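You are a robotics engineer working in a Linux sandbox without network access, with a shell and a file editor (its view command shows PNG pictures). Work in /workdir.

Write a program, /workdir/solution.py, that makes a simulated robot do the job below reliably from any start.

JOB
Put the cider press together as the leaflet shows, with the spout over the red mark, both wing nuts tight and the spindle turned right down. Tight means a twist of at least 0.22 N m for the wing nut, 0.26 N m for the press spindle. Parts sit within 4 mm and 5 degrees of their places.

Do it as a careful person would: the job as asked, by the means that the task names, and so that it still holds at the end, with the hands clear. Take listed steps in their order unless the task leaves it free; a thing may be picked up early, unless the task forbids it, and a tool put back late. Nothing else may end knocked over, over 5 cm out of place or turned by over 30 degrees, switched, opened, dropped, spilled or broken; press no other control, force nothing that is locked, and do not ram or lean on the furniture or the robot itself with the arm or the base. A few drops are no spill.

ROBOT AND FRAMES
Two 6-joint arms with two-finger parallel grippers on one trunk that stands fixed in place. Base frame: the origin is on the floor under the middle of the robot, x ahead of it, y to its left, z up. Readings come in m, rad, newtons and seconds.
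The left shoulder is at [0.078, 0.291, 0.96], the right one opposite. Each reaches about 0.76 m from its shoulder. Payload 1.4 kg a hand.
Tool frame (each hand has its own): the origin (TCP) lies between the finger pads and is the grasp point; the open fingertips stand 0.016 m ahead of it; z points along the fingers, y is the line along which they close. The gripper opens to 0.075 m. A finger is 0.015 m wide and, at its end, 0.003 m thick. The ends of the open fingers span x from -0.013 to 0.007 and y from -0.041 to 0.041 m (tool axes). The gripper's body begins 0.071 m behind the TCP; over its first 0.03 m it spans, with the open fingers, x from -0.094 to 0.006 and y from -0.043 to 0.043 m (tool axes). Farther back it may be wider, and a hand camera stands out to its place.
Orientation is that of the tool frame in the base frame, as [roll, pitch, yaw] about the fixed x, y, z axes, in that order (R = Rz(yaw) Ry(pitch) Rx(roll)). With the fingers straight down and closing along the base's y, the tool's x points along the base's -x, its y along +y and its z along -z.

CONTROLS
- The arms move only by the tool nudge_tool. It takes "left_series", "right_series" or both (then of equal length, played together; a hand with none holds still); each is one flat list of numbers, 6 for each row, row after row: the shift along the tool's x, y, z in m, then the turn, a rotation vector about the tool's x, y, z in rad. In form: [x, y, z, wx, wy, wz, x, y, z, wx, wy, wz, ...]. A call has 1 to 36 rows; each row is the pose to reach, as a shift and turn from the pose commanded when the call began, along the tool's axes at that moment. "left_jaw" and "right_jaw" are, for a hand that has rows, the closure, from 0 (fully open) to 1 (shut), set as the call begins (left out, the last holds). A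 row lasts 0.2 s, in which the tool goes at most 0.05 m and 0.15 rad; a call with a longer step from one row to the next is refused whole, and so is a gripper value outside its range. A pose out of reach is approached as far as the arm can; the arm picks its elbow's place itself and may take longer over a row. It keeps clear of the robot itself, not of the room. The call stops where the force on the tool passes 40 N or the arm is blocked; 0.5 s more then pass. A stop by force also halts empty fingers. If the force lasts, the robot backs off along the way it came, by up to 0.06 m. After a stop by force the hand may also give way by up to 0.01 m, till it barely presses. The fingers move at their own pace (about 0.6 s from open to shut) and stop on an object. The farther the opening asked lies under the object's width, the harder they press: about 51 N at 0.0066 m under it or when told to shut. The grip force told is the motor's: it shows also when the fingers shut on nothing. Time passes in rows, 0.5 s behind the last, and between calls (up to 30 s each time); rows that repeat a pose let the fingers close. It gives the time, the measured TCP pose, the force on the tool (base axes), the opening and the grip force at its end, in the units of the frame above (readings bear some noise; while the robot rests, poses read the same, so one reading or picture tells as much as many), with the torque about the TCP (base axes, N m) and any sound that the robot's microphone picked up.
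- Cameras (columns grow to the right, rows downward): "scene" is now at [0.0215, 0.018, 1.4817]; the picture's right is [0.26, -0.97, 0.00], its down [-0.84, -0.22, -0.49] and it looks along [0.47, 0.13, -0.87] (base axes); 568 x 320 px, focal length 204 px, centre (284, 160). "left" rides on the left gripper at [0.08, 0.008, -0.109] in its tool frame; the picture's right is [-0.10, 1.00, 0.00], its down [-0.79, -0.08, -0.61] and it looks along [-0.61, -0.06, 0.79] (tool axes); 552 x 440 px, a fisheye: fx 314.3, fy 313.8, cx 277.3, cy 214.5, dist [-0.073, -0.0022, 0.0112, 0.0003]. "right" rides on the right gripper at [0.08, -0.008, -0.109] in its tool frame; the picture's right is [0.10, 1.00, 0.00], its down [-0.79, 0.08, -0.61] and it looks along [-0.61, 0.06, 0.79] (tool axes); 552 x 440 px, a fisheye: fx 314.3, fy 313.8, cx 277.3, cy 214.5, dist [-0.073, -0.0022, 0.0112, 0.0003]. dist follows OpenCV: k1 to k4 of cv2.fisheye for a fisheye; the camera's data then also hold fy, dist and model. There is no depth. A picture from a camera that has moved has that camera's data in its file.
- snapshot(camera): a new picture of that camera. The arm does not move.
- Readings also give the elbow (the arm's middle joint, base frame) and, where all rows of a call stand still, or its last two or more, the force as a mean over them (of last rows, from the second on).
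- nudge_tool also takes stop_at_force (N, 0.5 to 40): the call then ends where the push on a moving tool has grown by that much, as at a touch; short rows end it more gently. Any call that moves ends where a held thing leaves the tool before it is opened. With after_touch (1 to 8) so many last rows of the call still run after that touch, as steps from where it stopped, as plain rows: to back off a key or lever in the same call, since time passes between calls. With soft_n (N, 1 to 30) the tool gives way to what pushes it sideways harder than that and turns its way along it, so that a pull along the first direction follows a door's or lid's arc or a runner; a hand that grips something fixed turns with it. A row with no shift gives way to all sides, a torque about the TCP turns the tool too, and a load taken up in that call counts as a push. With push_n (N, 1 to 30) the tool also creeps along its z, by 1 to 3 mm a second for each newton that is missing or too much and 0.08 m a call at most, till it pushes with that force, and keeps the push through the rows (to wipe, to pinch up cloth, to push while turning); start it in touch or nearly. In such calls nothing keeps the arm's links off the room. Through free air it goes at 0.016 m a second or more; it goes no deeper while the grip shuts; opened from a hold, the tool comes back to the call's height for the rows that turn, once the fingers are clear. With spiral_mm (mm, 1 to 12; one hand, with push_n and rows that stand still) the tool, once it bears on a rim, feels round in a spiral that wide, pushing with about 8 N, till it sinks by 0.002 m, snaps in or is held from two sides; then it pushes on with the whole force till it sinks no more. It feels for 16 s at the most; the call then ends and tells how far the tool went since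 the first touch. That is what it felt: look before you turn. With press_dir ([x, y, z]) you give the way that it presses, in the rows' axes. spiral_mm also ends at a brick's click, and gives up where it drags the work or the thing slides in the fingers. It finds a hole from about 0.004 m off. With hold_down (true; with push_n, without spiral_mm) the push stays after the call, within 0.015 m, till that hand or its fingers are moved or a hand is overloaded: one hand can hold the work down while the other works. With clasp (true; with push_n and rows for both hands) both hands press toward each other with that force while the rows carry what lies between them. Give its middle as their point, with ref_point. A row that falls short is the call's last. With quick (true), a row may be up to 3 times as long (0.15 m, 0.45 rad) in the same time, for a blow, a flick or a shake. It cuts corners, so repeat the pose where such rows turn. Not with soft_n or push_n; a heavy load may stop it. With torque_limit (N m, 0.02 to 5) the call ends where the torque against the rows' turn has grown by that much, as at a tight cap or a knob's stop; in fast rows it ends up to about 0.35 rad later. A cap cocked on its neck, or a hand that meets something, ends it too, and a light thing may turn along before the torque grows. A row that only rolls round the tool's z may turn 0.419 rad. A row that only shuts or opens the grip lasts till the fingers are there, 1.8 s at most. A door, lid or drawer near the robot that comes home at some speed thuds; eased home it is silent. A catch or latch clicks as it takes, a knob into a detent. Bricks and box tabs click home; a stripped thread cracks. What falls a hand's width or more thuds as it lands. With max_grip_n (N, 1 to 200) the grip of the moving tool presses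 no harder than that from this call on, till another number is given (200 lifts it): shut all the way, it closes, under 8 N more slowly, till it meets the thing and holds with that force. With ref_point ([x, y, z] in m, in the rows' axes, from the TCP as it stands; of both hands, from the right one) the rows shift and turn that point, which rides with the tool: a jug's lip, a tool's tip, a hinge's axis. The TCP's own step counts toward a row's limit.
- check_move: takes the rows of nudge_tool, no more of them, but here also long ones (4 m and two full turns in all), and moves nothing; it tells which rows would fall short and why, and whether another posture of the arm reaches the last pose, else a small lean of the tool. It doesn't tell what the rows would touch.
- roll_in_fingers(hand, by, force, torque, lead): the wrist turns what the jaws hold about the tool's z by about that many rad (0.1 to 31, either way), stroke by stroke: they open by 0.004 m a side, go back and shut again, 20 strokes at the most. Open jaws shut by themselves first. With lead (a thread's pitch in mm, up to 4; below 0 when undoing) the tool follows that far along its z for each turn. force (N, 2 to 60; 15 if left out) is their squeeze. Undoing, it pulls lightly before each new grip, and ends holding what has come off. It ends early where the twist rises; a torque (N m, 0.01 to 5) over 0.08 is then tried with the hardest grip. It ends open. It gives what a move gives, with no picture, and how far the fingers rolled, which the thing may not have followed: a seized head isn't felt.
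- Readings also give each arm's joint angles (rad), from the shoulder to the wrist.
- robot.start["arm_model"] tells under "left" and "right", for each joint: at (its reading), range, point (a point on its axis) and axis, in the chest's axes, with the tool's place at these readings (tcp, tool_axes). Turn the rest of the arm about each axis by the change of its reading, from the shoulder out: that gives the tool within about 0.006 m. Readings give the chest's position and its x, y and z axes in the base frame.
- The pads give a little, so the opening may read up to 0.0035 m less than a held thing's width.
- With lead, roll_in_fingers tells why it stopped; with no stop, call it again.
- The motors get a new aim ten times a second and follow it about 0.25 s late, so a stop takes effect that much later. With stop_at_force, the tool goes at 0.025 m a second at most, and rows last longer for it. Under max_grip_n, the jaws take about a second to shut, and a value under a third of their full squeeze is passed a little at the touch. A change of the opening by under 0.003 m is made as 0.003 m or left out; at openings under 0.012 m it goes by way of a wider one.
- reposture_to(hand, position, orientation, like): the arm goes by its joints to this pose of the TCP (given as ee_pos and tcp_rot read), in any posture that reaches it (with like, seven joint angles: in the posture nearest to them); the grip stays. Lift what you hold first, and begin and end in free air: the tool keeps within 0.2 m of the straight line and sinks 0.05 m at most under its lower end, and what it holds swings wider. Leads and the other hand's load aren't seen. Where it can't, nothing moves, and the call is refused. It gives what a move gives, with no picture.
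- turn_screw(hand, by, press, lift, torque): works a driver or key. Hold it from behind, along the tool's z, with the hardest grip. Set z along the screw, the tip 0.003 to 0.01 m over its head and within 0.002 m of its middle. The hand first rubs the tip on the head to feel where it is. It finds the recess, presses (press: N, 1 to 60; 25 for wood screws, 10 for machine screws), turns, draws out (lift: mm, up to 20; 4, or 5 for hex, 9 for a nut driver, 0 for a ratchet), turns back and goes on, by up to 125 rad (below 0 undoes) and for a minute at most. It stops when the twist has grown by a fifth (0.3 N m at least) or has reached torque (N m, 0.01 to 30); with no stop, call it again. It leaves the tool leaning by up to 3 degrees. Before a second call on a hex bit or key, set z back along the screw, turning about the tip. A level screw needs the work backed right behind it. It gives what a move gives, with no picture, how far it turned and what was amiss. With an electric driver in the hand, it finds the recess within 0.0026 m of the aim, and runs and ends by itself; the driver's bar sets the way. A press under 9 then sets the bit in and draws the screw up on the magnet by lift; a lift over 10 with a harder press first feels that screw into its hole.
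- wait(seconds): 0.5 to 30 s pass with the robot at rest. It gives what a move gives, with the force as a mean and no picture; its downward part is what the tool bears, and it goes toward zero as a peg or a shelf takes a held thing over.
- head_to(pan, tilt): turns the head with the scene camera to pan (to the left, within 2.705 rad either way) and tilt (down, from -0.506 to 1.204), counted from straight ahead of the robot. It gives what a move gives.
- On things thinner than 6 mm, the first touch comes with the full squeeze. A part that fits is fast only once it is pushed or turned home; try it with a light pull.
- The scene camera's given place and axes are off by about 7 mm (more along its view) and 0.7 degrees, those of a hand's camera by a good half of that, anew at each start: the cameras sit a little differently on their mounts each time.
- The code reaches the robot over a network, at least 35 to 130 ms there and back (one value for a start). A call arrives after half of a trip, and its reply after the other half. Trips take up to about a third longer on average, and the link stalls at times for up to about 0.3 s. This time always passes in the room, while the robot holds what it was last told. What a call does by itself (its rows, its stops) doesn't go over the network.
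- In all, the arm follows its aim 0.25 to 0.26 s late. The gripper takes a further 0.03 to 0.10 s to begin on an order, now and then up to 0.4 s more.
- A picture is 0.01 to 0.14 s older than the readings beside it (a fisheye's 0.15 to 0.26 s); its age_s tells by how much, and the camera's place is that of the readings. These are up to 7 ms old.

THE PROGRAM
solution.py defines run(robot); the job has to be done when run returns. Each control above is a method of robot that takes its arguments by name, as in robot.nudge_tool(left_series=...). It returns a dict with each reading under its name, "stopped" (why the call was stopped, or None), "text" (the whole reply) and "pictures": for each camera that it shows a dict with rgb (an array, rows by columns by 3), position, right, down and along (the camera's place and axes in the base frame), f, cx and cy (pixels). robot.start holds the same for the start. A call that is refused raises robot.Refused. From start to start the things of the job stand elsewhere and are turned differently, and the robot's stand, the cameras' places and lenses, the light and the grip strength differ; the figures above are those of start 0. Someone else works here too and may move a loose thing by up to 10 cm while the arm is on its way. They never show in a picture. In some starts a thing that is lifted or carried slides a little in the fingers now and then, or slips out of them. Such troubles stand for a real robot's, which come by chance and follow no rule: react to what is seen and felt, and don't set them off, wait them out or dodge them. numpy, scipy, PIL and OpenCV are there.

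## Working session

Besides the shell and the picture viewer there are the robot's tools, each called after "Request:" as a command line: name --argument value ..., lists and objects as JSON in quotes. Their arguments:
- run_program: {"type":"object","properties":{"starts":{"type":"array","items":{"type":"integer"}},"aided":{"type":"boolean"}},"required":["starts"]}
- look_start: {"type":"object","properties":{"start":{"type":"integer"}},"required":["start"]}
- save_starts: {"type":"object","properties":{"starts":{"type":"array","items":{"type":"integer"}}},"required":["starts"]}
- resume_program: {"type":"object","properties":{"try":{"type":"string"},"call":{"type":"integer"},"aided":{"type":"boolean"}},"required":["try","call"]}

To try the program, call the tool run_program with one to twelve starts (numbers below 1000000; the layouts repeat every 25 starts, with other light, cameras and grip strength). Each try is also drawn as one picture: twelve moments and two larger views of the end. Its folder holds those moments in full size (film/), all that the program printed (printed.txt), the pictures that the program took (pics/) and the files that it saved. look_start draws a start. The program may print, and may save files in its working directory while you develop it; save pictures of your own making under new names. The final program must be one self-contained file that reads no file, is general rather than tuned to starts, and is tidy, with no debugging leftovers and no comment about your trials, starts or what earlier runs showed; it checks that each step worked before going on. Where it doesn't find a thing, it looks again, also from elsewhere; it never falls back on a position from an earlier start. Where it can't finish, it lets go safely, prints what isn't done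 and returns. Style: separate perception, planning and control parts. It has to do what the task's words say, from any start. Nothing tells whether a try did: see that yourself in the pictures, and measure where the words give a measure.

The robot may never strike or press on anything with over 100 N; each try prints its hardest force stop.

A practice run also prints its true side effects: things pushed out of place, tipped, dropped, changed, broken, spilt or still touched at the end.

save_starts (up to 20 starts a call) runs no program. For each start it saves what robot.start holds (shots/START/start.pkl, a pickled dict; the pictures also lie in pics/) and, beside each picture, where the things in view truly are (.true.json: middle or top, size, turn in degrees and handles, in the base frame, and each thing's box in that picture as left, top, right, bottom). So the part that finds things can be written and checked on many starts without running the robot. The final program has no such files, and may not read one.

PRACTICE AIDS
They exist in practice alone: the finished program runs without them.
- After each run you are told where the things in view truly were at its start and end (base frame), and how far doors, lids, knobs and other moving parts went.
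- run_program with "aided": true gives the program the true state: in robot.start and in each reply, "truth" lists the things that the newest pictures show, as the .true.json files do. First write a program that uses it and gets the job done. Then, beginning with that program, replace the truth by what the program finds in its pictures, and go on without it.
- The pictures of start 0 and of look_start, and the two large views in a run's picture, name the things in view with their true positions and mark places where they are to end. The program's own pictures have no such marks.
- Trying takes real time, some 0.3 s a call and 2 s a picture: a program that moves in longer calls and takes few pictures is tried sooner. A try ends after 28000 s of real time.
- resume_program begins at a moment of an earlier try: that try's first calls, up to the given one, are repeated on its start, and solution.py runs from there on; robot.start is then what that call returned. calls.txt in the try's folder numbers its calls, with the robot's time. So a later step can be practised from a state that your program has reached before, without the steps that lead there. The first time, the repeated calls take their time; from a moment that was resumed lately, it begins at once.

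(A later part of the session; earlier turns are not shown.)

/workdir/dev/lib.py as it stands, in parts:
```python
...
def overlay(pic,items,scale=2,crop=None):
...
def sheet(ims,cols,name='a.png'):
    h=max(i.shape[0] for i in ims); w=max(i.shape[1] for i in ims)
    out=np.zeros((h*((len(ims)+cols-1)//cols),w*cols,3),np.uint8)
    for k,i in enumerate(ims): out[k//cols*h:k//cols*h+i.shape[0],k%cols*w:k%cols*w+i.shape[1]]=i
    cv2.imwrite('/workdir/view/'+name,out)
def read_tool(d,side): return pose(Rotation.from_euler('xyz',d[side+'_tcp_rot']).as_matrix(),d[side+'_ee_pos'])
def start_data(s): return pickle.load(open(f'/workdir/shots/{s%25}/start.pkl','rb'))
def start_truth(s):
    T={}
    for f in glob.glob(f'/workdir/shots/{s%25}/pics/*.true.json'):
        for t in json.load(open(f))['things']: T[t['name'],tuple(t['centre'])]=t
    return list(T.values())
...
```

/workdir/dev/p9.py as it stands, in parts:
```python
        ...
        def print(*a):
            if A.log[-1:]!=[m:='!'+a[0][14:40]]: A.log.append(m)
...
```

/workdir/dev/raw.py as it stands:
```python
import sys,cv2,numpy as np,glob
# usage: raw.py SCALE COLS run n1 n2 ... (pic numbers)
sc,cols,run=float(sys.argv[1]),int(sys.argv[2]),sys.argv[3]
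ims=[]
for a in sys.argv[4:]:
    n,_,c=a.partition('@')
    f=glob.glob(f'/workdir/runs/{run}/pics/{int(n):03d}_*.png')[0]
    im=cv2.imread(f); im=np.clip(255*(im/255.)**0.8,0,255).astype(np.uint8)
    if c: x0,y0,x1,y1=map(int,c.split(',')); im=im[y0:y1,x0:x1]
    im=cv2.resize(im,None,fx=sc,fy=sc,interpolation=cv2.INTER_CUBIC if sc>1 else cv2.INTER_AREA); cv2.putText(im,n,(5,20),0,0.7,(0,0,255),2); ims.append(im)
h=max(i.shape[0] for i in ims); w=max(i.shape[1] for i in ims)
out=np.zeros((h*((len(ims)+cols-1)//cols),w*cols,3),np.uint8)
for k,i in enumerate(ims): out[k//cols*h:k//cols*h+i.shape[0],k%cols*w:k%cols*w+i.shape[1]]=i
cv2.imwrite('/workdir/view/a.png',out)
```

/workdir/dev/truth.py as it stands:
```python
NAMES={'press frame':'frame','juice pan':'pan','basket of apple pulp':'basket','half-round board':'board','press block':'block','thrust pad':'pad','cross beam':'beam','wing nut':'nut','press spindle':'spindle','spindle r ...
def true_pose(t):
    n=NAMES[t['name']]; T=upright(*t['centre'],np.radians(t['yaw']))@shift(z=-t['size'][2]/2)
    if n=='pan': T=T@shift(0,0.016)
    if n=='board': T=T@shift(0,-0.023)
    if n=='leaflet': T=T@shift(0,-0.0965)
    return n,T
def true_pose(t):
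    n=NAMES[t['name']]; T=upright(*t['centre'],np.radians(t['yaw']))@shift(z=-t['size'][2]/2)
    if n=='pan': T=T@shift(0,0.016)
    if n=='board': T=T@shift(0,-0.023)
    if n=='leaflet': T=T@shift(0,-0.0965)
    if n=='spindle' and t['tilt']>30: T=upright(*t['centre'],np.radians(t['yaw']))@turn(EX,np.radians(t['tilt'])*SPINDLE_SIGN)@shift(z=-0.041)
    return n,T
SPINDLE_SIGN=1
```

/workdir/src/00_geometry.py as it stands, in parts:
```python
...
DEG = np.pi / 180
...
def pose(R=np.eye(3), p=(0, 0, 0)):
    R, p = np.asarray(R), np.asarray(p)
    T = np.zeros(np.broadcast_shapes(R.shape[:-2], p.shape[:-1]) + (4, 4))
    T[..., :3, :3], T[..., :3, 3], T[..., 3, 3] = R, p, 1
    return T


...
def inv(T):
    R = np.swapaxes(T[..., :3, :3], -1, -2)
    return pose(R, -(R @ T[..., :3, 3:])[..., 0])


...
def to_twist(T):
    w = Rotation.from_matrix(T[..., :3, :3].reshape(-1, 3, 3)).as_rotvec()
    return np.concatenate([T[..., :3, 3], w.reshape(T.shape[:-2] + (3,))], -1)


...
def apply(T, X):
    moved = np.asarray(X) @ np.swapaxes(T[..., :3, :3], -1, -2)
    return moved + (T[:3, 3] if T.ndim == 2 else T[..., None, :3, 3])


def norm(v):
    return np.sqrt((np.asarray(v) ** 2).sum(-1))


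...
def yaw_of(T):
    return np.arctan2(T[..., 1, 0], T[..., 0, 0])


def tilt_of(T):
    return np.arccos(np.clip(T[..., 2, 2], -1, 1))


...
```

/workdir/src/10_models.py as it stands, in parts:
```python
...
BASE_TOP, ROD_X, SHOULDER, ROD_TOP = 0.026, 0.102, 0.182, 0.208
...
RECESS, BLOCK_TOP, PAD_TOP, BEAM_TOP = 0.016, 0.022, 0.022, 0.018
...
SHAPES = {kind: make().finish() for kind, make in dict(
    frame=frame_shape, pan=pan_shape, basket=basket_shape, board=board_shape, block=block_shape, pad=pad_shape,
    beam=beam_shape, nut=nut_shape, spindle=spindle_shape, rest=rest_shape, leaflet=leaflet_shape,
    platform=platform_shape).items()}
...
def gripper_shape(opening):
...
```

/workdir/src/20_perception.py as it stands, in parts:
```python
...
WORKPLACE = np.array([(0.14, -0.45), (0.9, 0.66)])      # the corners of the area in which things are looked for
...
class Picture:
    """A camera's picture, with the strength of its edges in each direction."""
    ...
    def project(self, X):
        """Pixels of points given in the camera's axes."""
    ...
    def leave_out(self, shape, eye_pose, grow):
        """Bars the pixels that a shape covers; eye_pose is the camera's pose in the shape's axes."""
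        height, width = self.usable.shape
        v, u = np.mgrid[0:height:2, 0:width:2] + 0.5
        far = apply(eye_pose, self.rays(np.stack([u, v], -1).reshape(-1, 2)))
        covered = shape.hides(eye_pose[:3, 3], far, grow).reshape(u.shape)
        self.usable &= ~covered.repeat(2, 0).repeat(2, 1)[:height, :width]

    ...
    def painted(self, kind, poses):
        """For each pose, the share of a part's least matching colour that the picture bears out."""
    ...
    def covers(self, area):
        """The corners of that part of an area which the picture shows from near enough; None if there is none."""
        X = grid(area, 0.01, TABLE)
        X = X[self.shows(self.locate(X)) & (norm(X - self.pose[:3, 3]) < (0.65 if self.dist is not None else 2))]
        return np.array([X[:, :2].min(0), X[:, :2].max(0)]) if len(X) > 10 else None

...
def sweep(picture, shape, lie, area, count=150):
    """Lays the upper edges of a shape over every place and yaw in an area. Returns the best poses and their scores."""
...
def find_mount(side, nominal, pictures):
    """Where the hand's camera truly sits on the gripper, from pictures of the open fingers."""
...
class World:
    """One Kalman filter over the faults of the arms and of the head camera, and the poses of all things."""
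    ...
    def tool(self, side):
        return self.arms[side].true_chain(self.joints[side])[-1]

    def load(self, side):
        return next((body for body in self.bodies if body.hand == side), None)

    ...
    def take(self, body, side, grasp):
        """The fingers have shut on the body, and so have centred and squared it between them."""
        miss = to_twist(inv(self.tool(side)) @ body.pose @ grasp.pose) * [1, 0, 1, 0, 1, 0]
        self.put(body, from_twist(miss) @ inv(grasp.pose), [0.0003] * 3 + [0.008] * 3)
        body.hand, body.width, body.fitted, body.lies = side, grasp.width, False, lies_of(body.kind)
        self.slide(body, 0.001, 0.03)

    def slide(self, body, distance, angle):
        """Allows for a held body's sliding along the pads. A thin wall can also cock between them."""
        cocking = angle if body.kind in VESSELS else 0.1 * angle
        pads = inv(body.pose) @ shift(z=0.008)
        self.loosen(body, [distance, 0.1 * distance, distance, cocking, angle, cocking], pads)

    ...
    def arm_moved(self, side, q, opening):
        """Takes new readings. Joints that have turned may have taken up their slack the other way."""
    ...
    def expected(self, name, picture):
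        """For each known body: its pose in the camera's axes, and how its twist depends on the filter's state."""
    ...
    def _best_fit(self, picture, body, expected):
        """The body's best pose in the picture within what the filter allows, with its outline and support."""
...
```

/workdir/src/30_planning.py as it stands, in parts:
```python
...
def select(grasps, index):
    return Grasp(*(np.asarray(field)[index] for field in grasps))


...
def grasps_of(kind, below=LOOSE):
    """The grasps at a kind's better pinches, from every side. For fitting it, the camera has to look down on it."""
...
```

```bash
cd /workdir && sed -n 330,590p src/30_planning.py
```

```text
            few = select(grasps, self.rng.permutation(len(grasps.cost))[:12000 // len(goals)])
            placing = {side: self.rate_grasps(side, body, few, goals, entry + HOVER).min(0) for side in self.world.arms}
            onward = {side: self.shortlist(few, cost + few.cost, 60) for side, cost in placing.items()}
            cost = self.best_move(body, onward, spots, LIFT)[0]
            if cost.min() > 2 * GOOD and not body.fallen:
                anyhow = dict.fromkeys(self.world.arms, self.shortlist(few, few.cost + GOOD, 150))
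                cost = np.minimum(cost, self.best_move(body, anyhow, spots, LIFT)[0])
        reach = np.min([norm(apply(spots, body.shape.middle)[:, 0] - arm.base) for arm in self.world.arms.values()], 0)
        cost = np.minimum(cost, 20 * (1 + np.abs(reach - 0.5 * body.fallen)))
        return cost + 50 * np.maximum(VERGE - self.inset(body, spots), 0)

    def picks(self, body, grasps, rise=LIFT):
        """For each hand, the cost of taking the body up by each of the grasps."""
        return {side: self.rate_grasps(side, body, grasps, body.pose[None], rise)[0] + grasps.cost
                for side in self.world.arms}

    def transfer(self, body):
        """The body's next move: straight to a seat, or to a spot from which it gets there; None if there is none."""
        grasps, (goals, entry) = grasps_of(body.kind), seats(self.world, body)
        here = self.picks(body, grasps, entry + HOVER if body.fitted else LIFT)
        picks = {side: self.shortlist(grasps, cost, 4000 // len(goals)) for side, cost in here.items()}
        costs, moves = self.best_move(body, picks, goals, entry + HOVER)
        best, move = costs.min(), moves[costs.argmin()]
        move = move and move._replace(final=True)
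        if best < GOOD or not np.isfinite(list(here.values())).any():
            return move
        spots = self.free_spots(body, 200)
        picks = {side: self.shortlist(grasps, cost, 60) for side, cost in here.items()}
        first, moves = self.best_move(body, picks, spots, LIFT)
        usable = np.flatnonzero(np.isfinite(first))
        total = 0.3 * first[usable] + self.prospects(body, spots[usable]) + 0.5 if len(usable) else [np.inf]
        return moves[usable[np.argmin(total)]] if np.min(total) < best else move

    def righting(self, body):
        """The move that leaves a fallen body most nearly upright; None if there is none."""
        grasps, spots = grasps_of(body.kind, WEAK), self.higher_lies(body, 400)
        picks = {side: self.shortlist(grasps, cost, 50) for side, cost in self.picks(body, grasps).items()}
        costs, moves = self.best_move(body, picks, spots, LIFT)
        return moves[np.argmin(costs + np.linspace(0, 8, len(spots)))] if len(spots) else None

    def handle(self, body):
        """The move that shifts a part in the press back into its seat; None if there is none."""
        grasps = grasps_of(body.kind, WEAK)
        picks, seat = self.picks(body, grasps, 0.003), nearest_seat(self.world, body, CREEP)
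        least, side, index = min((cost.min(), side, cost.argmin()) for side, cost in picks.items())
        return Move(side, select(grasps, index), seat, True) if least < np.inf else None

    def best_place(self, body, grasp, poses, rise):
        """Which of the poses suits the body as it now sits in the hand; None if the hand gets it to none."""
        cost = self.rate_grasps(body.hand, body, held_as(body, grasp), poses, rise, 0.2)[:, 0]
        cost += 0.3 * gap(poses, self.world.place_of(body))[1]
        if body.kind in THREADS:
            cost -= 0.3 * self.runs(body.hand, body, held_as(body, grasp, len(poses)), poses, np.pi / 2)[0]
        return cost.argmin() if np.isfinite(cost).any() else None

    def resting_place(self, body, grasp, wanted):
        """Where the held body can be laid down: at a wanted spot, at a roomy one, at any free one, or about here."""
        here = self.world.place_of(body)[:2, 3] + np.array([[-0.05], [0.05]])
        choices = (self.free_spots(body, count, area) for count, area in ((300, YARD), (3000, YARD), (3000, here)))
        for spots in itertools.chain([] if wanted is None else [wanted[None]], choices):
            index = self.best_place(body, grasp, shift(z=0.004) @ spots, LIFT)      # the fingertips may graze the table
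            if index is not None:
                return spots[index]
        raise Trouble(f"no place to put the {body.kind} down")

    # ---- hauls: short ways in a loose grasp, for things that lie badly

    def loose_grasps(self, side, body, least_ease):
        """Grasps, askew ones too, into which the hand comes down from straight above; the best first."""
        pinches, arm, count = pinches_of(body.kind), self.world.arms[side], 80000
        low, high = np.array([(-4, 0.003, 0.009, -0.4, -0.4), (4, 0.013, 0.016, 0.4, 0.4)])
        index, draws = self.rng.integers(len(pinches.cost), size=count), self.rng.uniform(low, high, (count, 5))
        draws[:, 3:] *= self.rng.random((count, 1))
        tools = body.pose @ varied(select(pinches, index), *draws.T).pose
        best = np.flatnonzero((tools[:, 2, 2] < -0.3) & (arm.ideal_joints(tools)[1] > 0))[:2500]
        for scatter in (0, 0.1, 0.04, 0.02):
            index, draws = index[best], draws[best]
            draws = np.clip(draws + scatter * self.rng.normal(0, [1.2, 0.02, 0.02, 0.8, 0.8], draws.shape), low, high)
            grasps = varied(select(pinches, index), *draws.T)
            if not len(index):
                return grasps
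            descent = shift(z=np.linspace(0, LIFT, 5)) @ (body.pose @ grasps.pose)[:, None]
            ease, cost = self.judge(side, descent, grasps.opening, [])
            ease = np.minimum(ease, 2 + hand_room(body.shape, grasps.pose, grasps.opening - 0.006) / 0.0005)
            square = varied(select(pinches, index), *draws.T[:3])
            ease[~shuts_freely(body.shape, square)] = -np.inf
            shove = np.maximum(-self.body_room(body, body.pose @ grasps.pose @ inv(square.pose)), 0)
            order = np.argsort(0.3 * np.minimum(cost + grasps.cost, 20) - np.minimum(ease, 2) + 80 * shove)
            best = order[:40].repeat(15)
        return select(grasps, order[ease[order] > least_ease][:60])

    def barred(self, body):
        """Whether the hands will hardly get at the body once its turn has come."""
        with self.at_turn_of(body):
            return not (np.isfinite(list(self.picks(body, grasps_of(body.kind)).values())).any()
                        or any(len(self.loose_grasps(side, body, 1.5).cost) for side in self.world.arms))

    def hauls(self, side, body, least_ease, count=1500):
        """Ways by which a hand can drag the body, or hop it, to a free spot; with the grasps and the costs."""
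        grasps = self.loose_grasps(side, body, least_ease)
        if not len(grasps.cost):
            return []
        grasps = select(grasps, self.rng.integers(len(grasps.cost), size=count))
        shares = np.r_[0, 0:1:9j, 1]
        x, y, yaw = self.rng.uniform([-0.15, -0.15, -1.2], [0.05, 0.15, 1.2], (count, 3)).T[..., None] * shares
        rise = np.where((grasps.cost < WEAK) & (self.rng.random(count) < 0.6), HOP, 0.002)
        ways = body.level_axes @ upright(x, y, np.outer(rise, np.r_[0, [1] * 9, 0]), yaw) @ inv(body.level_axes)
        tools = ways @ (body.pose @ grasps.pose)[:, None]
        cost = self.rate(side, np.hstack([tools, shift(z=LIFT) @ tools[:, -1:]]), grasps.opening, [body], least_ease)
        cost += 0.5 * grasps.cost + 5 * np.hypot(x, y)[:, -1] + 0.5 * np.abs(yaw[:, -1])
        good = np.flatnonzero(np.isfinite(cost) & (self.inset(body, ways[:, -1] @ body.pose) > 0))[:400]
        room = self.body_room(body, ways[good] @ body.pose) if len(good) else np.zeros((0, 1))
        good = good[(room.min(1) > np.minimum(room[:, 0] - 0.001, 0.004)) & (room[:, -1] > 0.008)][:80]
        return [(Haul(side, select(grasps, i), ways[i]), cost[i]) for i in good]

    def haul(self, body, eases):
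        """The haul that leaves the body best placed, at the first of the eases at which there is one; or else None."""
        for least_ease in eases:
            found = [entry for side in self.world.arms for entry in self.hauls(side, body, least_ease)]
            if found:
                hauls, costs = zip(*found)
                later = np.arange(-2, 3)[:, None]       # turns that further hauls could add
                axes = body.level_axes
                ends = np.array([haul.way[-1] for haul in hauls]) @ axes @ turn(EZ, later) @ inv(axes) @ body.pose
                onward = self.prospects(body, ends.reshape(-1, 4, 4)).reshape(len(later), -1) + 9 * np.sqrt(abs(later))
                return hauls[np.argmin(0.5 * np.array(costs) + onward.min(0))]
        return None

    # ---- screws

    def runs(self, side, body, grasps, poses, most, least_ease=1.0):
        """For each grasp of a screw at its pose, how far the hand turns it clockwise, and that stroke's cost."""
        steps, total = np.full(len(grasps.pose), -1), np.zeros(len(grasps.pose))
        left = np.arange(len(steps))
        for step in range(int(most / STEP) + 1):
            tools = (poses @ screwed(body.kind, step * STEP) @ grasps.pose)[left]
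            stations = np.stack([tools, shift(z=CLEAR) @ tools], 1)
            cost = self.rate(side, stations, grasps.opening[left], [body], least_ease)
            left, cost = left[np.isfinite(cost)], cost[np.isfinite(cost)]
            steps[left], total[left] = step, total[left] + cost
        return steps * STEP, total / np.maximum(steps + 1, 1) + grasps.cost

    def stroke(self, body, most, busy):
        """The best hand, grasp and angle for turning a screw on; the hand that is already busy there is preferred."""
        grasps, found = twists_of(body.kind), []
        for side in self.world.arms:
            runs, costs = self.runs(side, body, grasps, plumb(body.pose), most)
            merit = np.where(runs > 0, 2 * np.log(np.maximum(runs, STEP)) - costs + 2 * (side == busy), -np.inf)
            found.append((merit.max(), side, select(grasps, merit.argmax()), runs[merit.argmax()]))
        if max(found)[0] == -np.inf:
            raise Trouble(f"no hand can turn the {body.kind}")
        return max(found)[1:]


class Route:
    """The search for a way of one arm that is clear of everything. A vessel in the hand stays upright."""

    BERTHS = 0.016, 0.01, 0.006     # the room that a way keeps, once it is away from its ends

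    def __init__(self, planner, side, goal, opening):
        self.planner, self.side, self.opening, self.rng = planner, side, opening, planner.rng
        self.arm, self.load = planner.world.arms[side], planner.world.load(side)
        self.level = self.load is not None and self.load.kind in VESSELS
        self.ends = np.array([planner.world.joints[side], goal])
        self.end_room = planner.clearance(side, self.ends, opening, self.load)
        self.end_tools = self.arm.true_chain(self.ends)[-1]
        self.berth = self.BERTHS[0]

    def _lack(self, q, berth):
        """How much room is lacking for that berth at each of the joint angles."""
        tools = self.arm.true_chain(q)[-1]
        distance, angle = gap(tools[..., None, :, :], self.end_tools)
        needed = np.minimum((self.end_room - 0.002 + 7 * berth * (distance + 0.1 * angle)).min(-1), berth)
        spills = self.level and tilt_of(tools @ self.load.pose) > tilt_of(self.end_tools @ self.load.pose).max() + 0.2
        return needed - self.planner.clearance(self.side, q, self.opening, self.load) + spills

    def _way(self, a, b, berth):
        """The free beginning of the straight way from a to b, and whether that is all of it."""
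        q = np.linspace(a, b, int(100 * np.abs(b - a) @ self.arm.LEVERS) + 3)
        good = self._lack(q[1:], berth) < 0
        return (q[1:], True) if good.all() else (q[1:max(1, good.argmin() - 1)], False)

    def _column(self, end):
        """Paths that lead straight up from one of the ends."""
        q, margin = self.arm.joints(shift(z=np.linspace(0, 0.25, 81)) @ self.end_tools[end], 2)
        q[0] = self.ends[end]
        free = np.cumprod((margin[1:] > min(margin[0], 0.06) - 0.01) & (self._lack(q[1:], self.berth) < 0.001)).sum()
        return [q[:count + 1] for count in range(0, free + 1, 10)]

    def _waypoints(self, count):
        share = np.clip(self.rng.uniform(-0.6, 1.6, count), 0, 1)[:, None]
        q = self.ends[0] + share * (self.ends[1] - self.ends[0])
        scale = self.rng.uniform(0.1, 1, (count, 1))
        if self.level:
            poses = self.arm.true_chain(q)[-1] @ self.load.pose
            moved = poses[:, :3, 3] + scale * (self.rng.normal(0, 0.08, (count, 3)) + [0, 0, 0.1])
            yaw = yaw_of(poses) + scale[:, 0] ** 2 * self.rng.normal(0, 1.2, count)
            q, margin = self.arm.joints(upright(*moved.T, yaw) @ inv(self.load.pose), 1)
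        else:
            q = q + scale * self.rng.normal([0, -0.2, -0.1, 0, 0, 0], [0.25, 0.25, 0.25, 0.3, 0.25, 0.3], (count, 6))
            margin = self.arm.ideal_joints(self.arm.chain(q)[-1])[1]
        q = q[margin > 0.03]
        return q[self.planner.clearance(self.side, q, self.opening, self.load) > self.berth / 2]

    def _grow(self, tree, target):
        """Extends the nearest path of the tree toward the target."""
        path = min(tree, key=lambda path: np.abs(path[-1] - target) @ self.arm.LEVERS)
        way, whole = self._way(path[-1], target, self.berth)
        if len(way):
            tree.append(np.vstack([path, way]))
        return np.vstack([path, way]), whole

    def _shorten(self, path):
        """Takes short cuts that have no less room than what they replace."""
        for _ in range(25):
            i, j = np.sort(np.clip(self.rng.integers(-len(path) // 4, len(path) * 5 // 4, 2), 0, len(path) - 1))
            way, whole = self._way(path[i], path[j], self.berth)
            if whole and len(way) < j - i:
                old, new = (self._lack(q, self.BERTHS[0]).max(initial=0) for q in (path[i:j + 1], way))
                path = np.vstack([path[:i + 1], way, path[j + 1:]]) if new <= old else path
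        return path

    def _widen(self, path):
        """Bends the way away from what it passes closely."""
        for _ in range(30):
            lack = np.maximum(self._lack(path, self.BERTHS[0]), 0)
            if lack.max() < 0.002:
                break
            i = (lack * self.rng.uniform(0.5, 1, len(path))).argmax()
            bend = np.interp(np.arange(len(path)), (max(i - 20, 0), i, min(i + 20, len(path) - 1)), (0, 1, 0))
            pushes = self.rng.normal(0, np.linspace(0, 0.006, 30), (6, 1, 30)).T / self.arm.LEVERS
            trials = path + bend[:, None] * pushes
            bent = trials[:, np.flatnonzero(bend)]
            margin = self.arm.ideal_joints(self.arm.chain(bent)[-1])[1].min(1)
            cost = (np.maximum(self._lack(bent, self.BERTHS[0]), 0) ** 3).sum(1) + (margin < min(margin[0], 0.03))
            path = trials[cost.argmin()]
        return path

    def find(self):
        """Closely spaced joint angles from here to the goal. Where no wide way is found, a narrower one will do."""
        trees = [], []
        for self.berth, count in zip(self.BERTHS, (120, 300, 1500)):
            way, whole = self._way(*self.ends, self.berth)
            if whole:
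                return self._widen(np.vstack([self.ends[0], way]))[1:]
            for end, tree in enumerate(trees):
                tree.extend(self._column(end))
            for i, waypoint in enumerate(self._waypoints(count * (1 + 2 * self.level))):
                one, _ = self._grow(trees[i % 2], waypoint)
                other, whole = self._grow(trees[1 - i % 2], one[-1])
                if whole:
                    path = np.vstack([one, other[-2::-1]])
                    return self._widen(self._shorten(path[::-1] if i % 2 else path))[1:]
        raise Trouble(f"no free way for the {self.side} arm")
```

```bash
cd /workdir && cat src/10_models.py | sed -n 1,400p
```

```text
# ======================================================================== models
# Each part has its origin in the middle of its underside, with z up.

BASE_TOP, ROD_X, SHOULDER, ROD_TOP = 0.026, 0.102, 0.182, 0.208
PAN_FLOOR, PAN_RIM, PAN_TOP = 0.004, 0.0763, 0.024
BASKET_RIM, PULP, BASKET_TOP = 0.051, 0.072, 0.090
RIB_Y, BOARD_TOP = 0.020, 0.032
RECESS, BLOCK_TOP, PAD_TOP, BEAM_TOP = 0.016, 0.022, 0.022, 0.018
HUB_FOOT, BAR_Z, SPINDLE_TOP = 0.058, 0.071, 0.082


def frame_shape():
    """The rods stand on the x axis; the red mark is at the -y edge."""
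    S = Shape(0.004)
    S.box(0.25, 0.1756, 0, BASE_TOP - 0.0008)
    S.spacing = 0.002
    for s in (-1, 1):
        at = shift(s * ROD_X)
        S.prism([(0.0122 * np.cos(a), 0.0122 * np.sin(a)) for a in np.arange(6) * np.pi / 3], BASE_TOP, 0.030, at)
        S.cylinder(0.0068, 0.030, SHOULDER, at, ends=(False, True))
        S.cylinder(0.004, SHOULDER, ROD_TOP - 0.0014, at, ends=(False, True))
        for t in (-1, 1):
            S.cylinder(0.0042, BASE_TOP, BASE_TOP + 0.0045, shift(s * 0.0592, t * 0.0592), ends=(False, True))
        S.line((s * 0.016, -0.0878, BASE_TOP), (s * 0.016, -0.0726, BASE_TOP), EZ)
    S.line((-0.016, -0.0726, BASE_TOP), (0.016, -0.0726, BASE_TOP), EZ)
    return S


def pan_shape():
    """The spout points along -y."""
    S = Shape(0.005)
    S.cylinder(0.0778, 0, PAN_TOP, bore=0.0747)
    S.cylinder(0.0747, 0, PAN_FLOOR, ends=(False, False), outline=False)
    S.circle(0.0747, PAN_FLOOR, 0, -1)
    S.spacing = 0.0015
    for a in np.pi / 4 + np.arange(4) * np.pi / 2:
        S.box(0.0072, 0.008, PAN_FLOOR, 0.0112, turn(EZ, a) @ shift(0.0614))
    S.cylinder(0.0063, 0.078, 0.110, shift(z=0.0085) @ turn(EX, np.pi / 2), ends=(False, True))
    S.telltale = (0, -0.097, 0.0085)
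    return S


def basket_shape():
    S = Shape(0.004)
    S.cylinder(0.0545, 0, BASKET_TOP - 0.0004, bore=0.0473)
    S.cylinder(0.0473, 0, PULP, ends=(False, False), outline=False)
    S.circle(0.0473, PULP - 0.002, 0, -1)
    for z0, z1 in ((0.0127, 0.0217), (0.059, 0.068)):
        S.cylinder(0.0561, z0, z1, bore=0.0545)
    return S


def board_shape():
    """The origin is the middle of the whole round; the board lies on the +y side of it."""
    S = Shape(0.002)
    radius, gap, top = 0.0452, 0.0012, 0.0137
    a0 = np.arcsin(gap / radius)
    x = radius * np.cos(a0)
    S.prism([(radius * np.cos(a), radius * np.sin(a)) for a in np.linspace(a0, np.pi - a0, 13)], 0, top, edges=False)
    for z, s in ((0, -1), (top, 1)):
        S.circle(radius, z, s, 1, span=(a0, np.pi - a0))
        S.line((-x, gap, z), (x, gap, z), s * EZ, -EY)
        S.line((s * x, gap, 0), (s * x, gap, top), s * EX, -EY)
    S.box(0.0557, 0.0116, top, BOARD_TOP - 0.0003, shift(0, RIB_Y))
    return S


def block_shape():
    S = Shape(0.002)
    S.box(0.0438, 0.0718, 0, BLOCK_TOP - 0.0003)
    S.circle(0.0163, BLOCK_TOP - 0.0003)
    return S


def pad_shape():
    S = Shape(0.0015)
    S.cylinder(0.0148, 0.0022, 0.0197)
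    S.circle(0.0129, PAD_TOP)
    return S


def beam_shape():
    S = Shape(0.004)
    S.box(0.24, 0.0317, 0, BEAM_TOP - 0.0003)
    S.spacing = 0.0015
    for x, radius in ((-ROD_X, 0.0045), (ROD_X, 0.0045), (0, 0.0117), (0, 0.0072)):
        S.circle(radius, BEAM_TOP - 0.0003, at=shift(x))
    return S


def nut_shape():
    """The wings lie along x."""
    S = Shape(0.001)
    S.cylinder(0.0089, 0, 0.0098)
    S.circle(0.0041, 0.0098)
    S.circle(0.0041, 0, -1)
    wing = [(0.0062, 0.002), (0.0089, 0.002), (0.0199, 0.0112), (0.0199, 0.0198), (0.012, 0.0198), (0.0062, 0.0098)]
    for s in (-1, 1):
        S.prism([(s * x, z) for x, z in wing], -0.0025, 0.0025, turn(EX, np.pi / 2))
    return S


def spindle_shape():
    """The origin is the tip; the bar lies along x."""
    S = Shape(0.0015)
    S.cylinder(0.0067, 0.001, HUB_FOOT, ends=(True, False))
    S.spacing = 0.001
    S.cylinder(0.0128, HUB_FOOT, SPINDLE_TOP - 0.0018)
    S.circle(0.0108, SPINDLE_TOP)
    S.spacing = 0.0015
    for s in (-1, 1):
        S.cylinder(0.0045, 0.013, 0.038, shift(z=BAR_Z) @ turn(EY, s * np.pi / 2), ends=(False, True))
    return S


def rest_shape():
    S = Shape(0.003)
    S.box(0.09, 0.06, 0, 0.0338)
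    S.circle(0.0074, 0.0338)
    return S


def leaflet_shape():
    """The origin is the middle of the sheet's foot; the sheet leans back along +y."""
    S = Shape(0.008)
    corners = np.array([(-0.21, 0, 0.002), (0.21, 0, 0.002), (0.21, 0.154, 0.265), (-0.21, 0.154, 0.265)])
    for a, b in zip(corners, np.roll(corners, 1, 0)):
        S.line(a, b, unit(np.array([0, -0.265, 0.154])))
    S.hull(np.vstack([corners, [(-0.21, 0.193, 0), (0.21, 0.193, 0)]]), edges=False)
    return S


def platform_shape():
    """The plate that carries the robot's arms, with their feet and the mast, in the base frame."""
    S = Shape(0.008)
    front, side, top = 0.166, 0.445, 0.845
    S.box(0.4, 2 * side, TABLE, top, shift(front - 0.2), edges=False)
    S.cylinder(0.05, top, 1.35, shift(-0.03), ends=(False, False), outline=False)
    S.line((front, -side, top), (front, side, top), EZ)
    S.spacing = 0.002
    for s in (-1, 1):
        S.line((0.11, s * side, top), (front, s * side, top), EZ)
        S.cylinder(0.065, top, 1.05, shift(0.06, s * 0.3), ends=(False, False), outline=False)
    return S


SHAPES = {kind: make().finish() for kind, make in dict(
    frame=frame_shape, pan=pan_shape, basket=basket_shape, board=board_shape, block=block_shape, pad=pad_shape,
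    beam=beam_shape, nut=nut_shape, spindle=spindle_shape, rest=rest_shape, leaflet=leaflet_shape,
    platform=platform_shape).items()}
TABLE_TOP = Shape(1)
TABLE_TOP.box(4, 4, 0, TABLE)
ORDER = ("pan", "basket", "board", "block", "pad", "beam", "nut", "spindle")      # as in the leaflet
STACK, VESSELS = ORDER[:5], ORDER[:2]

# The colours that a part shows at some of its points.
PAINT = dict(
    frame=[("red", [(x, -0.08, BASE_TOP) for x in (-0.008, 0, 0.008)]),
           ("wood", [(x, y, BASE_TOP) for x in (-0.1, 0.1) for y in (-0.06, -0.04, 0.04, 0.06)])],
    pan=[("grey", [(x, y, PAN_FLOOR) for x in (-0.03, 0.03) for y in (-0.03, 0.03)])],
    basket=[("wood", [(x, y, PULP) for x in (-0.02, 0.02) for y in (-0.02, 0.02)])],
    board=[("wood", [(x, y, 0.01) for x in (-0.02, 0, 0.02) for y in (0.01, 0.03)])],
    block=[("wood", [(x, y, 0.011) for x in (-0.012, 0.012) for y in (-0.025, 0, 0.025)])],
    pad=[("grey", [(x, y, 0.011) for x in (-0.006, 0.006) for y in (-0.006, 0.006)])],
    beam=[("red", [(x, 0, 0.009) for x in (-0.08, -0.06, -0.04, 0.04, 0.06, 0.08)])],
    nut=[("grey", [(-0.015, 0, 0.014), (-0.007, 0, 0.006), (0, 0, 0.005), (0.007, 0, 0.006), (0.015, 0, 0.014)])],
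    spindle=[("red", [(x, y, BAR_Z) for x in (-0.004, 0.004) for y in (-0.004, 0.004)])],
    rest=[("wood", [(x, y, 0.025) for x in (-0.03, 0.03) for y in (-0.015, 0.015)])],
    leaflet=[("grey", [(x, 0.154 * t, 0.265 * t) for x in np.linspace(-0.2, 0.2, 9) for t in (0.1, 0.5, 0.9)])])

# The share of its edges that a picture shows of a part that is clearly there.
CLEARLY = dict(frame=0.52, pan=0.42, basket=0.48, board=0.57, block=0.62, pad=0.58, beam=0.6, nut=0.42, spindle=0.42,
               rest=0.62, leaflet=0.6)

# How a part may come to lie on the table, other than upright: turned by so many degrees about its x or its y.
TIPPED = dict(basket=[(90, 0)], board=[(90, 0), (126, 0), (180, 0), (-137, 0)], block=[(90, 0), (0, 90)], pad=[(90, 0)],
              beam=[(90, 0)], nut=[(90, 0), (122.5, 0), (180, 0)], spindle=[(84, 0), (180, 0)])

# From up to so many degrees a part falls back into a lie from which it can be fitted.
RIGHTS_ITSELF = dict(basket=38, board=55, block=55, pad=41, beam=50, nut=43, spindle=128)


def grounded(kind, turns):
    """The poses of a part that is turned so, touches the plane z = 0 and has its middle over the origin."""
    shape = SHAPES[kind]
    return np.array([shift(*-apply(T, shape.middle)[:2], -min(apply(T, shape.samples[:, 0])[:, 2].min(), 0)) @ T
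                     for T in turns])


def lies_of(kind, most=180):
    """The ways in which a part lies on the table: upright, then tipped, by so many degrees at the most."""
    turns = [(x, y, 0) for x, y in [(0, 0)] + TIPPED.get(kind, [])]
    return grounded(kind, pose(rotation(np.clip(turns, -most, most) * DEG)))


def fallen(kind, T):
    """Whether a part in that lie has to be turned over before it can be fitted. The spindle may lie on its side."""
    return tilt_of(T) > 2 if kind == "spindle" else tipped(T)


def usual_lies_of(kind):
    return lies_of(kind)[~fallen(kind, lies_of(kind))]


def all_lies_of(kind):
    """The ways in which a part lies on the table, with one side on something else, or wholly on the frame's base."""
    lies, slants = lies_of(kind), np.array([-28, -14, 14, 28]) * DEG
    slanted = [slant @ pose(lie[:3, :3]) for lie in lies for axis in (EX, EY) for slant in turn(axis, slants)]
    return np.vstack([lies, grounded(kind, slanted), shift(z=BASE_TOP) @ lies])


def propped(kind, T):
    """Whether a part in that lie would need more than the table under it."""
    return (np.abs((shift(z=-TABLE) @ T)[..., None, 2, :] - lies_of(kind)[:, 2]) @ [1, 1, 1, 10]).min(-1) > 0.15


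def round_pinches(count, radius, z, width):
    axes = [np.array([np.cos(a), np.sin(a), 0]) for a in np.arange(count) * (2 if radius else 1) * np.pi / count]
    return [(radius * axis + z * EZ, axis, width, 0) for axis in axes]


# Where a part can be pinched: the point, the line along which the fingers close, the width, and a penalty.
# A LOOSE pinch doesn't hold the part true enough to fit it, and a WEAK one only serves to drag it.
LOOSE, WEAK = 2.0, 5.0
PINCHES = dict(
    pan=round_pinches(24, PAN_RIM, 0.016, 0.003),
    basket=round_pinches(20, BASKET_RIM, 0.082, 0.007),
    board=[((x, RIB_Y, 0.024), EY, 0.012, 15 * abs(x)) for x in (-0.018, -0.009, 0, 0.009, 0.018)]
    + [((0, RIB_Y, 0.026), EX, 0.056, 1.0), ((0, 0.023, 0.006), EY, 0.044, LOOSE)]
    + [((x, y, 0.007), EZ, 0.014, LOOSE) for y in (0.007, 0.036) for x in (-0.012, 0.012)],
    block=[((0, y, 0.012), EX, 0.044, 15 * abs(y)) for y in (-0.02, -0.01, 0, 0.01, 0.02)]
    + [((0, y, 0.014), EX, 0.044, LOOSE) for y in (-0.028, 0.028)]
    + [((x, y, 0.011), EZ, 0.022, LOOSE) for x in (-0.01, 0.01) for y in (-0.024, 0.024)],
    pad=round_pinches(12, 0, 0.016, 0.03),
    beam=[((x, 0, 0.009), EY, 0.032, 20 * abs(x) if abs(x) < 0.05 else WEAK) for x in np.arange(-7, 8) * 0.015]
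    + [((0.02, y, 0.009), EZ, 0.018, LOOSE) for y in (-0.006, 0.006)],
    nut=[((0, 0, 0.0055), rotation(a * EZ) @ EY, 0.018, abs(a)) for a in np.arange(-2, 3) * 0.25]
    + [((0, 0, 0.015), EX, 0.04, 0.2)] + [((0, y, 0.012), EX, 0.04, LOOSE) for y in (-0.002, 0.002)],
    spindle=[((0, 0, SPINDLE_TOP - 0.009), EY, 0.026, 0.3)]
    + [((0, 0, z), rotation(a * EZ) @ EX, 0.014, 0.6 - 8 * z if z > 0.02 else WEAK)
       for z in (0.008, 0.018, 0.028, 0.038, 0.048) for a in np.arange(-3, 4) * 0.2]
    + [((x, 0, BAR_Z), rotation(a * EX) @ EZ, 0.009, LOOSE) for x in (-0.028, 0.028) for a in np.arange(-3, 4) * 0.2])

# How a screw is turned: the pitch, the height over the table at which it is home, and the pinches across its axis,
# each with the fingers' yaw, the height of their lowest corner, how far above that they bear, and the width.
Thread = namedtuple("Thread", "pitch home twists")
THREADS = dict(
    nut=Thread(0.00125, SHOULDER + BEAM_TOP, [(np.pi / 2, 0.009, 0.0065, 0.04)]
               + [(yaw, 0.0035, 0.0045, 0.018) for yaw in np.arange(-2, 3) * 0.17]),
    spindle=Thread(0.005, 0.172, [(yaw, 0.071, 0.006, 0.026) for yaw in np.arange(-3, 4) * 0.17]))

OPEN = 0.075
EYE = (0.08, 0, -0.109)     # about where the camera sits, in the tool's axes
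PAD_CORNERS = np.array([(-0.0314, 0, -0.018), (-0.0139, 0, 0.008), (-0.0052, 0, 0.016), (0.0053, 0, 0.016),
                        (0.0053, 0, -0.018)])


def finger_outline(side, eye):
    """The open fingers as the hand's camera sees them."""
    S = Shape(0.0015)
    inner = list(PAD_CORNERS[:4]) + [(0.0053, 0.0027, 0.016)]
    for finger, thickness in ((-1, (0.0066, 0.0128, 0.0215, 0.0252)), (1, (0.007, 0.0133, 0.022, 0.0268))):
        outer = [(0.0032, y, z) for y, z in zip(thickness, (0, -0.02, -0.04, -0.052))]
        points = (np.array(inner + outer) + OPEN / 2 * EY) * [1, finger if side == "right" else -finger, 1]
            S.line(a, b, unit(eye - a))
    return S.finish()


def gripper_shape(opening):
    S = Shape(0.01)
    waist = [(-0.02, 0, 0), (0.0055, 0, 0), (0.004, 0.007, 0), (-0.02, 0.005, 0)]
    tip = [(x, y, 0.016) for x in (-0.0052, 0.0053) for y in (0, 0.003)] + [(-0.0139, 0, 0.008)]
    root = [(-0.07, 0, -0.065), (0.006, 0, -0.065), (0.004, 0.023, -0.04), (0.004, 0.029, -0.065),
            (-0.07, 0.027, -0.065)]
    for s, points in itertools.product((-1, 1), (waist + tip, waist + root)):
        S.hull((np.array(points) + opening / 2 * EY) * [1, s, 1], edges=False)
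    S.box(0.1, 0.13, -0.2, -0.055, shift(-0.044), edges=False)
    return S


def hand_balls():
    """Balls that fill the shut hand: x, y, z in the tool's axes, radius, and the opening's share that adds to y."""
    finger = [(0.0138, 0.0022, (-0.004, 0.003)), (0.007, 0.003, (-0.011, -0.004, 0.003)),
              (-0.003, 0.004, (-0.018, -0.008, 0.002)), (-0.014, 0.006, (-0.024, -0.012, 0)),
              (-0.028, 0.009, (-0.032, -0.017, -0.003)), (-0.044, 0.012, (-0.047, -0.026, -0.006)),
              (-0.058, 0.014, (-0.064, -0.036, -0.008)), (-0.072, 0.016, (-0.088, -0.05, -0.008))]
    balls = [(x, s * r, z, r, s / 2) for z, r, xs in finger for x in xs for s in (-1, 1)]
    balls += [(x, y, -0.092, 0.02, 0) for x in (-0.08, -0.044, -0.008) for y in (-0.032, 0, 0.032)]
    balls += [(-0.083, 0, -0.108, 0.024, 0), (-0.044, 0, -0.125, 0.035, 0), (-0.044, 0, -0.166, 0.04, 0)]
    balls += [(x, 0, -0.128, 0.014, 0) for x in (0.005, 0.03, 0.055)] + [(0.088, 0, -0.12, 0.025, 0)]
    return np.array(balls)


HAND_BALLS = hand_balls()


class Kinematics:
    """One arm: the ideal chain of its readings, and the true one, whose faults are learnt from pictures."""

    LOW = np.array([-2.583, -1.536, 0.035, -1.536, 0.035, -2.059])
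    HIGH = np.array([3.019, 2.059, 3.054, 1.536, 3.107, 2.059])
    LEVERS = np.array([0.55, 0.55, 0.4, 0.28, 0.2, 0.14])       # about how far the hand moves for each joint's turn
    MASSES = ((1, 1.47, (0, 0, 0.13)), (2, 0.98, (-0.05, 0, 0.12)), (3, 0.47, (0, 0, 0.055)),
              (4, 0.4, (0, 0, 0)), (5, 0.6, (0.01, 0, 0.07)))
    # joint offsets, joint sag per N m, place of the base, place of the tool, and the slack in the joints
    FAULT_SPREAD = np.r_[0.015, 0.02, 0.025, 0.035, 0.035, 0.045, 0, 0.002, 0.003, 0.01, 0.015, 0.01,
                         [0.004] * 3, 0.012, 0.02, 0.005, [0.0012] * 3, [0.005] * 3,
                         0.002, 0.0015, 0.002, 0.003, 0.0035, 0.004]
    SLACK = slice(24, 30)

    def __init__(self, side):
        self.sign = 1 if side == "left" else -1
        self.base = np.array([0.06, 0.3 * self.sign, 0.96])
        self.axes = np.array([-self.sign * EZ, EY, EY, EY, -self.sign * EX, -self.sign * EZ])
        self.faults = np.zeros(len(self.FAULT_SPREAD))

    def chain(self, q):
        """The six links' frames and the tool's."""
        angles = np.asarray(q) - [0, 0, 0, 0, np.pi / 2, 0]
        steps = (self.base, (0.02, 0, 0), (0, 0, 0.264), (-0.06, 0, 0.245), (0, 0, 0.0739), (0, 0, 0))
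        frames = [np.eye(4)]
        for i, step in enumerate(steps):
            frames.append(frames[-1] @ pose(rotation(angles[..., i, None] * self.axes[i]), step))
        return frames[1:] + [frames[-1] @ shift(0.044, 0, 0.1663)]

    def gravity(self, q):
        frames = self.chain(q)
        weights = [(k, -9.81 * mass * EZ, (frames[k] @ np.r_[centre, 1])[..., :3]) for k, mass, centre in self.MASSES]
        return np.stack([(frames[j][..., :3, :3] @ self.axes[j] * sum(
            np.cross(centre - frames[j][..., :3, 3], force) for k, force, centre in weights if k >= j)).sum(-1)
            for j in range(6)], -1)

    def true_chain(self, q, faults=None):
        f = self.faults if faults is None else faults
        stand = pose(p=self.base) @ from_twist(f[..., 12:18]) @ pose(p=-self.base)
        frames = self.chain(q + f[..., :6] + f[..., 6:12] * self.gravity(q) + f[..., self.SLACK])
        return [stand @ F for F in frames[:-1]] + [stand @ frames[-1] @ from_twist(f[..., 18:24])]

    def balls(self, q, opening):
        """Centres and radii of balls that fill the hand, the wrist and the forearm, and the tool's pose."""
        frames = self.true_chain(q)
        hand = HAND_BALLS[:, :3] + np.multiply.outer(np.multiply.outer(opening, HAND_BALLS[:, 4]), EY)
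        wrist = [(0, 0, 0), (-0.05, 0, 0.03), (-0.062, 0, 0.074)]
        forearm = [(-0.06, 0, z) for z in (0.02, 0.08, 0.14, 0.2)]
        centres = [apply(frames[6], hand), apply(frames[3], wrist), apply(frames[2], forearm)]
        return np.concatenate(centres, -2), np.r_[HAND_BALLS[:, 3], [0.045] * 7], frames[6]

    def ideal_joints(self, T):
        """Joint angles for ideal tool poses, and how far they are from the limits (negative: out of reach)."""
        x, z = T[..., :3, 0], T[..., :3, 2]
        wrist = T[..., :3, 3] - 0.044 * x - 0.1663 * z - self.base
        bearing = np.arctan2(wrist[..., 1], wrist[..., 0])
        out = np.stack([np.cos(bearing), np.sin(bearing), 0 * bearing], -1)
        pitch = wrap(np.arctan2((z * out).sum(-1), z[..., 2]) - 2.6) + 2.6
        ahead = out * np.cos(pitch)[..., None] - EZ * np.sin(pitch)[..., None]
        u = norm(wrist[..., :2]) - 0.02 - 0.0739 * np.sin(pitch)
        w = wrist[..., 2] - 0.0739 * np.cos(pitch)
        upper, fore = 0.264, np.hypot(0.245, 0.06)
        stretch = (u * u + w * w - upper ** 2 - fore ** 2) / (2 * upper * fore)
        bend = np.arccos(np.clip(stretch, -1, 1))
        shoulder = np.arctan2(u, w) - np.arctan2(fore * np.sin(bend), upper + fore * np.cos(bend))
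        elbow = bend + np.arctan2(0.06, 0.245)
        q = np.stack([-self.sign * bearing, shoulder, elbow, pitch - shoulder - elbow,
                      np.arccos(np.clip(-self.sign * (z * np.cross(EZ, out)).sum(-1), -1, 1)),
                      -self.sign * np.arctan2((np.cross(ahead, x) * z).sum(-1), (ahead * x).sum(-1))], -1)
        return q, np.minimum(np.minimum(q - self.LOW, self.HIGH - q).min(-1), 3 * (0.99 - stretch))

    def overhead(self, x, y, z, yaw=None):
        """The tool at that point, as nearly fingers down as the arm gets it there, its camera looking along yaw."""
        bearing = np.arctan2(y - self.base[1], x - self.base[0])
        roll = 0 if yaw is None else yaw - bearing
        T = upright(x, y, z, bearing) @ turn(EY, -np.arange(90) * DEG) @ turn(EZ, roll) @ turn(EY, np.pi)
        return T[np.argmax(self.joints(T, 1)[1] > 0.1)]

    def joints(self, T, rounds=3):
        """Joint readings at which the tool truly has these poses, and their distance from the limits."""
        aim = T
        for _ in range(rounds):
            q, _ = self.ideal_joints(aim)
            aim = T @ inv(self.true_chain(q)[-1]) @ self.chain(q)[-1]
        return self.ideal_joints(aim)
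```

```bash
cd /workdir && cat > dev/a13.py <<'E'
exec(open('/workdir/dev/lib.py').read())
def raw(run,n):
    f=[f for f in glob.glob(f'/workdir/runs/{run}/pics/{n}*.json') if 'true' not in f][0]
    d=json.load(open(f)); d['rgb']=cv2.imread(f[:-5]+'.png')[:,:,::-1]; return Picture(d)
def mount_of(run,side):
    s=start_data(int(run.split('start')[1])); nominal=inv(read_tool(s,side))@Picture(s['pictures'][side]).given
    fs=sorted(os.path.basename(f)[:-5] for f in glob.glob(f'/workdir/runs/{run}/pics/*_{side}.json'))[:3]
    return find_mount(side,nominal,[raw(run,f) for f in fs]),nominal
if __name__=='__main__':
    run='037_start232'; mount,nom=mount_of(run,'left')
    print(mount[:3,3]-nom[:3,3])
    ims=[]
    for n,op in (('280',0.031),('284',0.031),('296',0.031)):
        pic=raw(run,n); pic.leave_out(gripper_shape(op),mount,0.0015)
        G=grasps_of('beam',10); best=[]
        for i in range(len(G.cost)):
            M=inv(mount)@inv(G.pose[i]); 
            px=pic.project(apply(M,np.array([(ROD_X,0,BEAM_TOP),(0,0,BEAM_TOP)])))
            best.append((norm(px-np.array([(283,181),(295,301)])).sum(),i))
        e,i=min(best); print(e,G.cost[i],G.pose[i][:3,3], tilt_of(G.pose[i])/DEG)
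        W=World(); W.mounts['left']=mount; W.arm_moved('left',np.array([0,0.2,1.5,1,1.5,0]),op); b=W['beam']; b.pose=W.tool('left')@inv(G.pose[i]); W.take(b,'left',select(G,i))
        W.slide(b,0.004,0.12)
        M,o,s=W._best_fit(pic,b,W.expected('left',pic)); print(n,s,len(o),to_twist(G.pose[i]@mount@M))
        ims.append(overlay(pic,[(b.shape,M)],2,(150,80,410,360)))
    sheet(ims,3)
E
python dev/a13.py
```

```text
[ 0.003 -0.002 -0.005]
5.5969979525756575 5.6 [0.092 0.    0.021] 172.49999999999994
280 0.8490253618470454 60 [ 0.004 -0.     0.005 -0.     0.016  0.003]
5.5969979525756575 5.6 [0.092 0.    0.021] 172.49999999999994
284 0.8566817412675914 61 [ 0.004 -0.001  0.005 -0.01   0.016  0.004]
5.5969979525756575 5.6 [0.092 0.    0.021] 172.49999999999994
296 0.8109945859096998 75 [ 0.005 -0.    -0.    -0.009 -0.043 -0.002]
```

View /workdir/view/a.png

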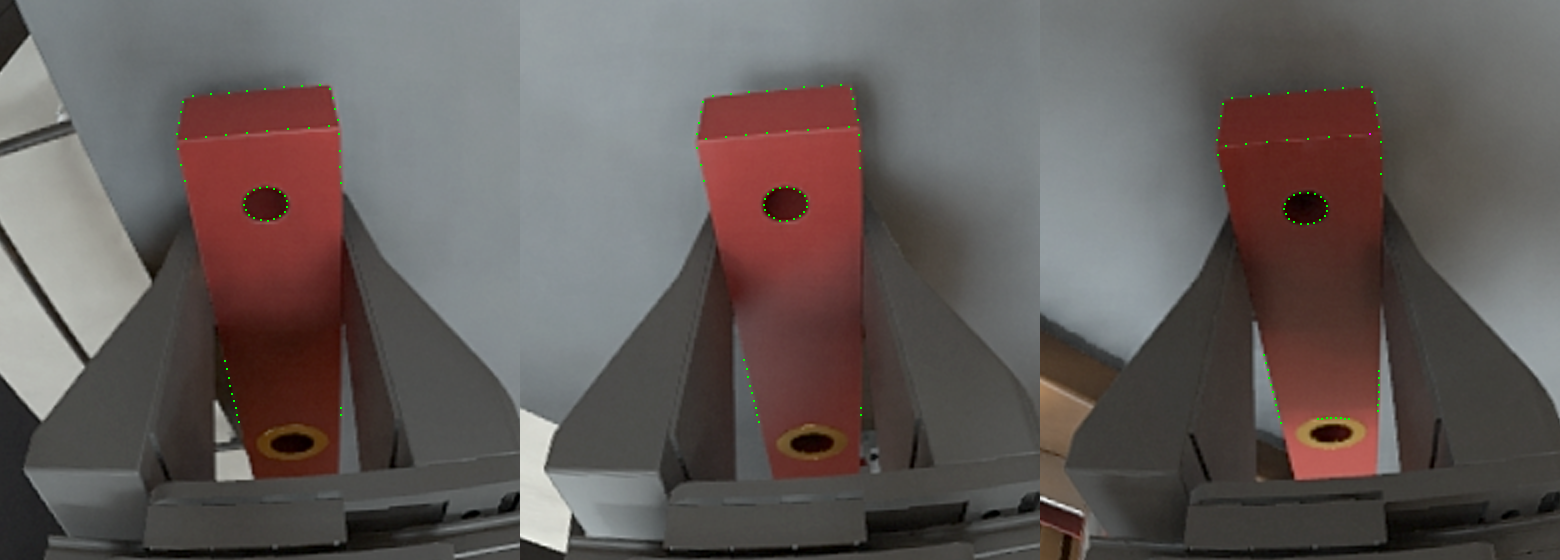

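```bash
cd /workdir && cat > dev/a14.py <<'E'
__name__='x'
exec(open('/workdir/dev/a13.py').read())
run='037_start232'; mount,nom=mount_of(run,'left')
print([ (t['name'],t['centre'],t.get('turn')) for t in start_truth(7) if 'beam' in t['name']])
ims=[]
for n in ('025','028','031','256','262','267','269'):
    pic=raw(run,n); pic.pose=pic.given@inv(nom)@mount
    area=pic.covers(WORKPLACE)
    P,s=sweep(pic,SHAPES['beam'],np.eye(4),area); ok=pic.painted('beam',P)>0.45
    if ok.any(): i=np.flatnonzero(ok)[s[ok].argmax()]; print(n,P[i][:3,3],yaw_of(P[i])/DEG,s[i])
E
python dev/a14.py; python dev/raw.py 0.9 3 037_start232 256 262 267 269 273 280
```

```text
[('cross beam', [0.249, -0.056, 0.749], None)]
025 [ 0.248 -0.054  0.74 ] -100.0 0.627758554402153
031 [ 0.26  -0.046  0.74 ] -100.0 0.9121876201460977
256 [ 0.256 -0.05   0.74 ] 80.0 0.7597078046905036
262 [ 0.252 -0.056  0.74 ] 80.0 0.7650134563629374
267 [ 0.252 -0.052  0.74 ] 80.0 0.9009611687812379
269 [ 0.236 -0.114  0.74 ] -100.0 0.8588235294117647
```

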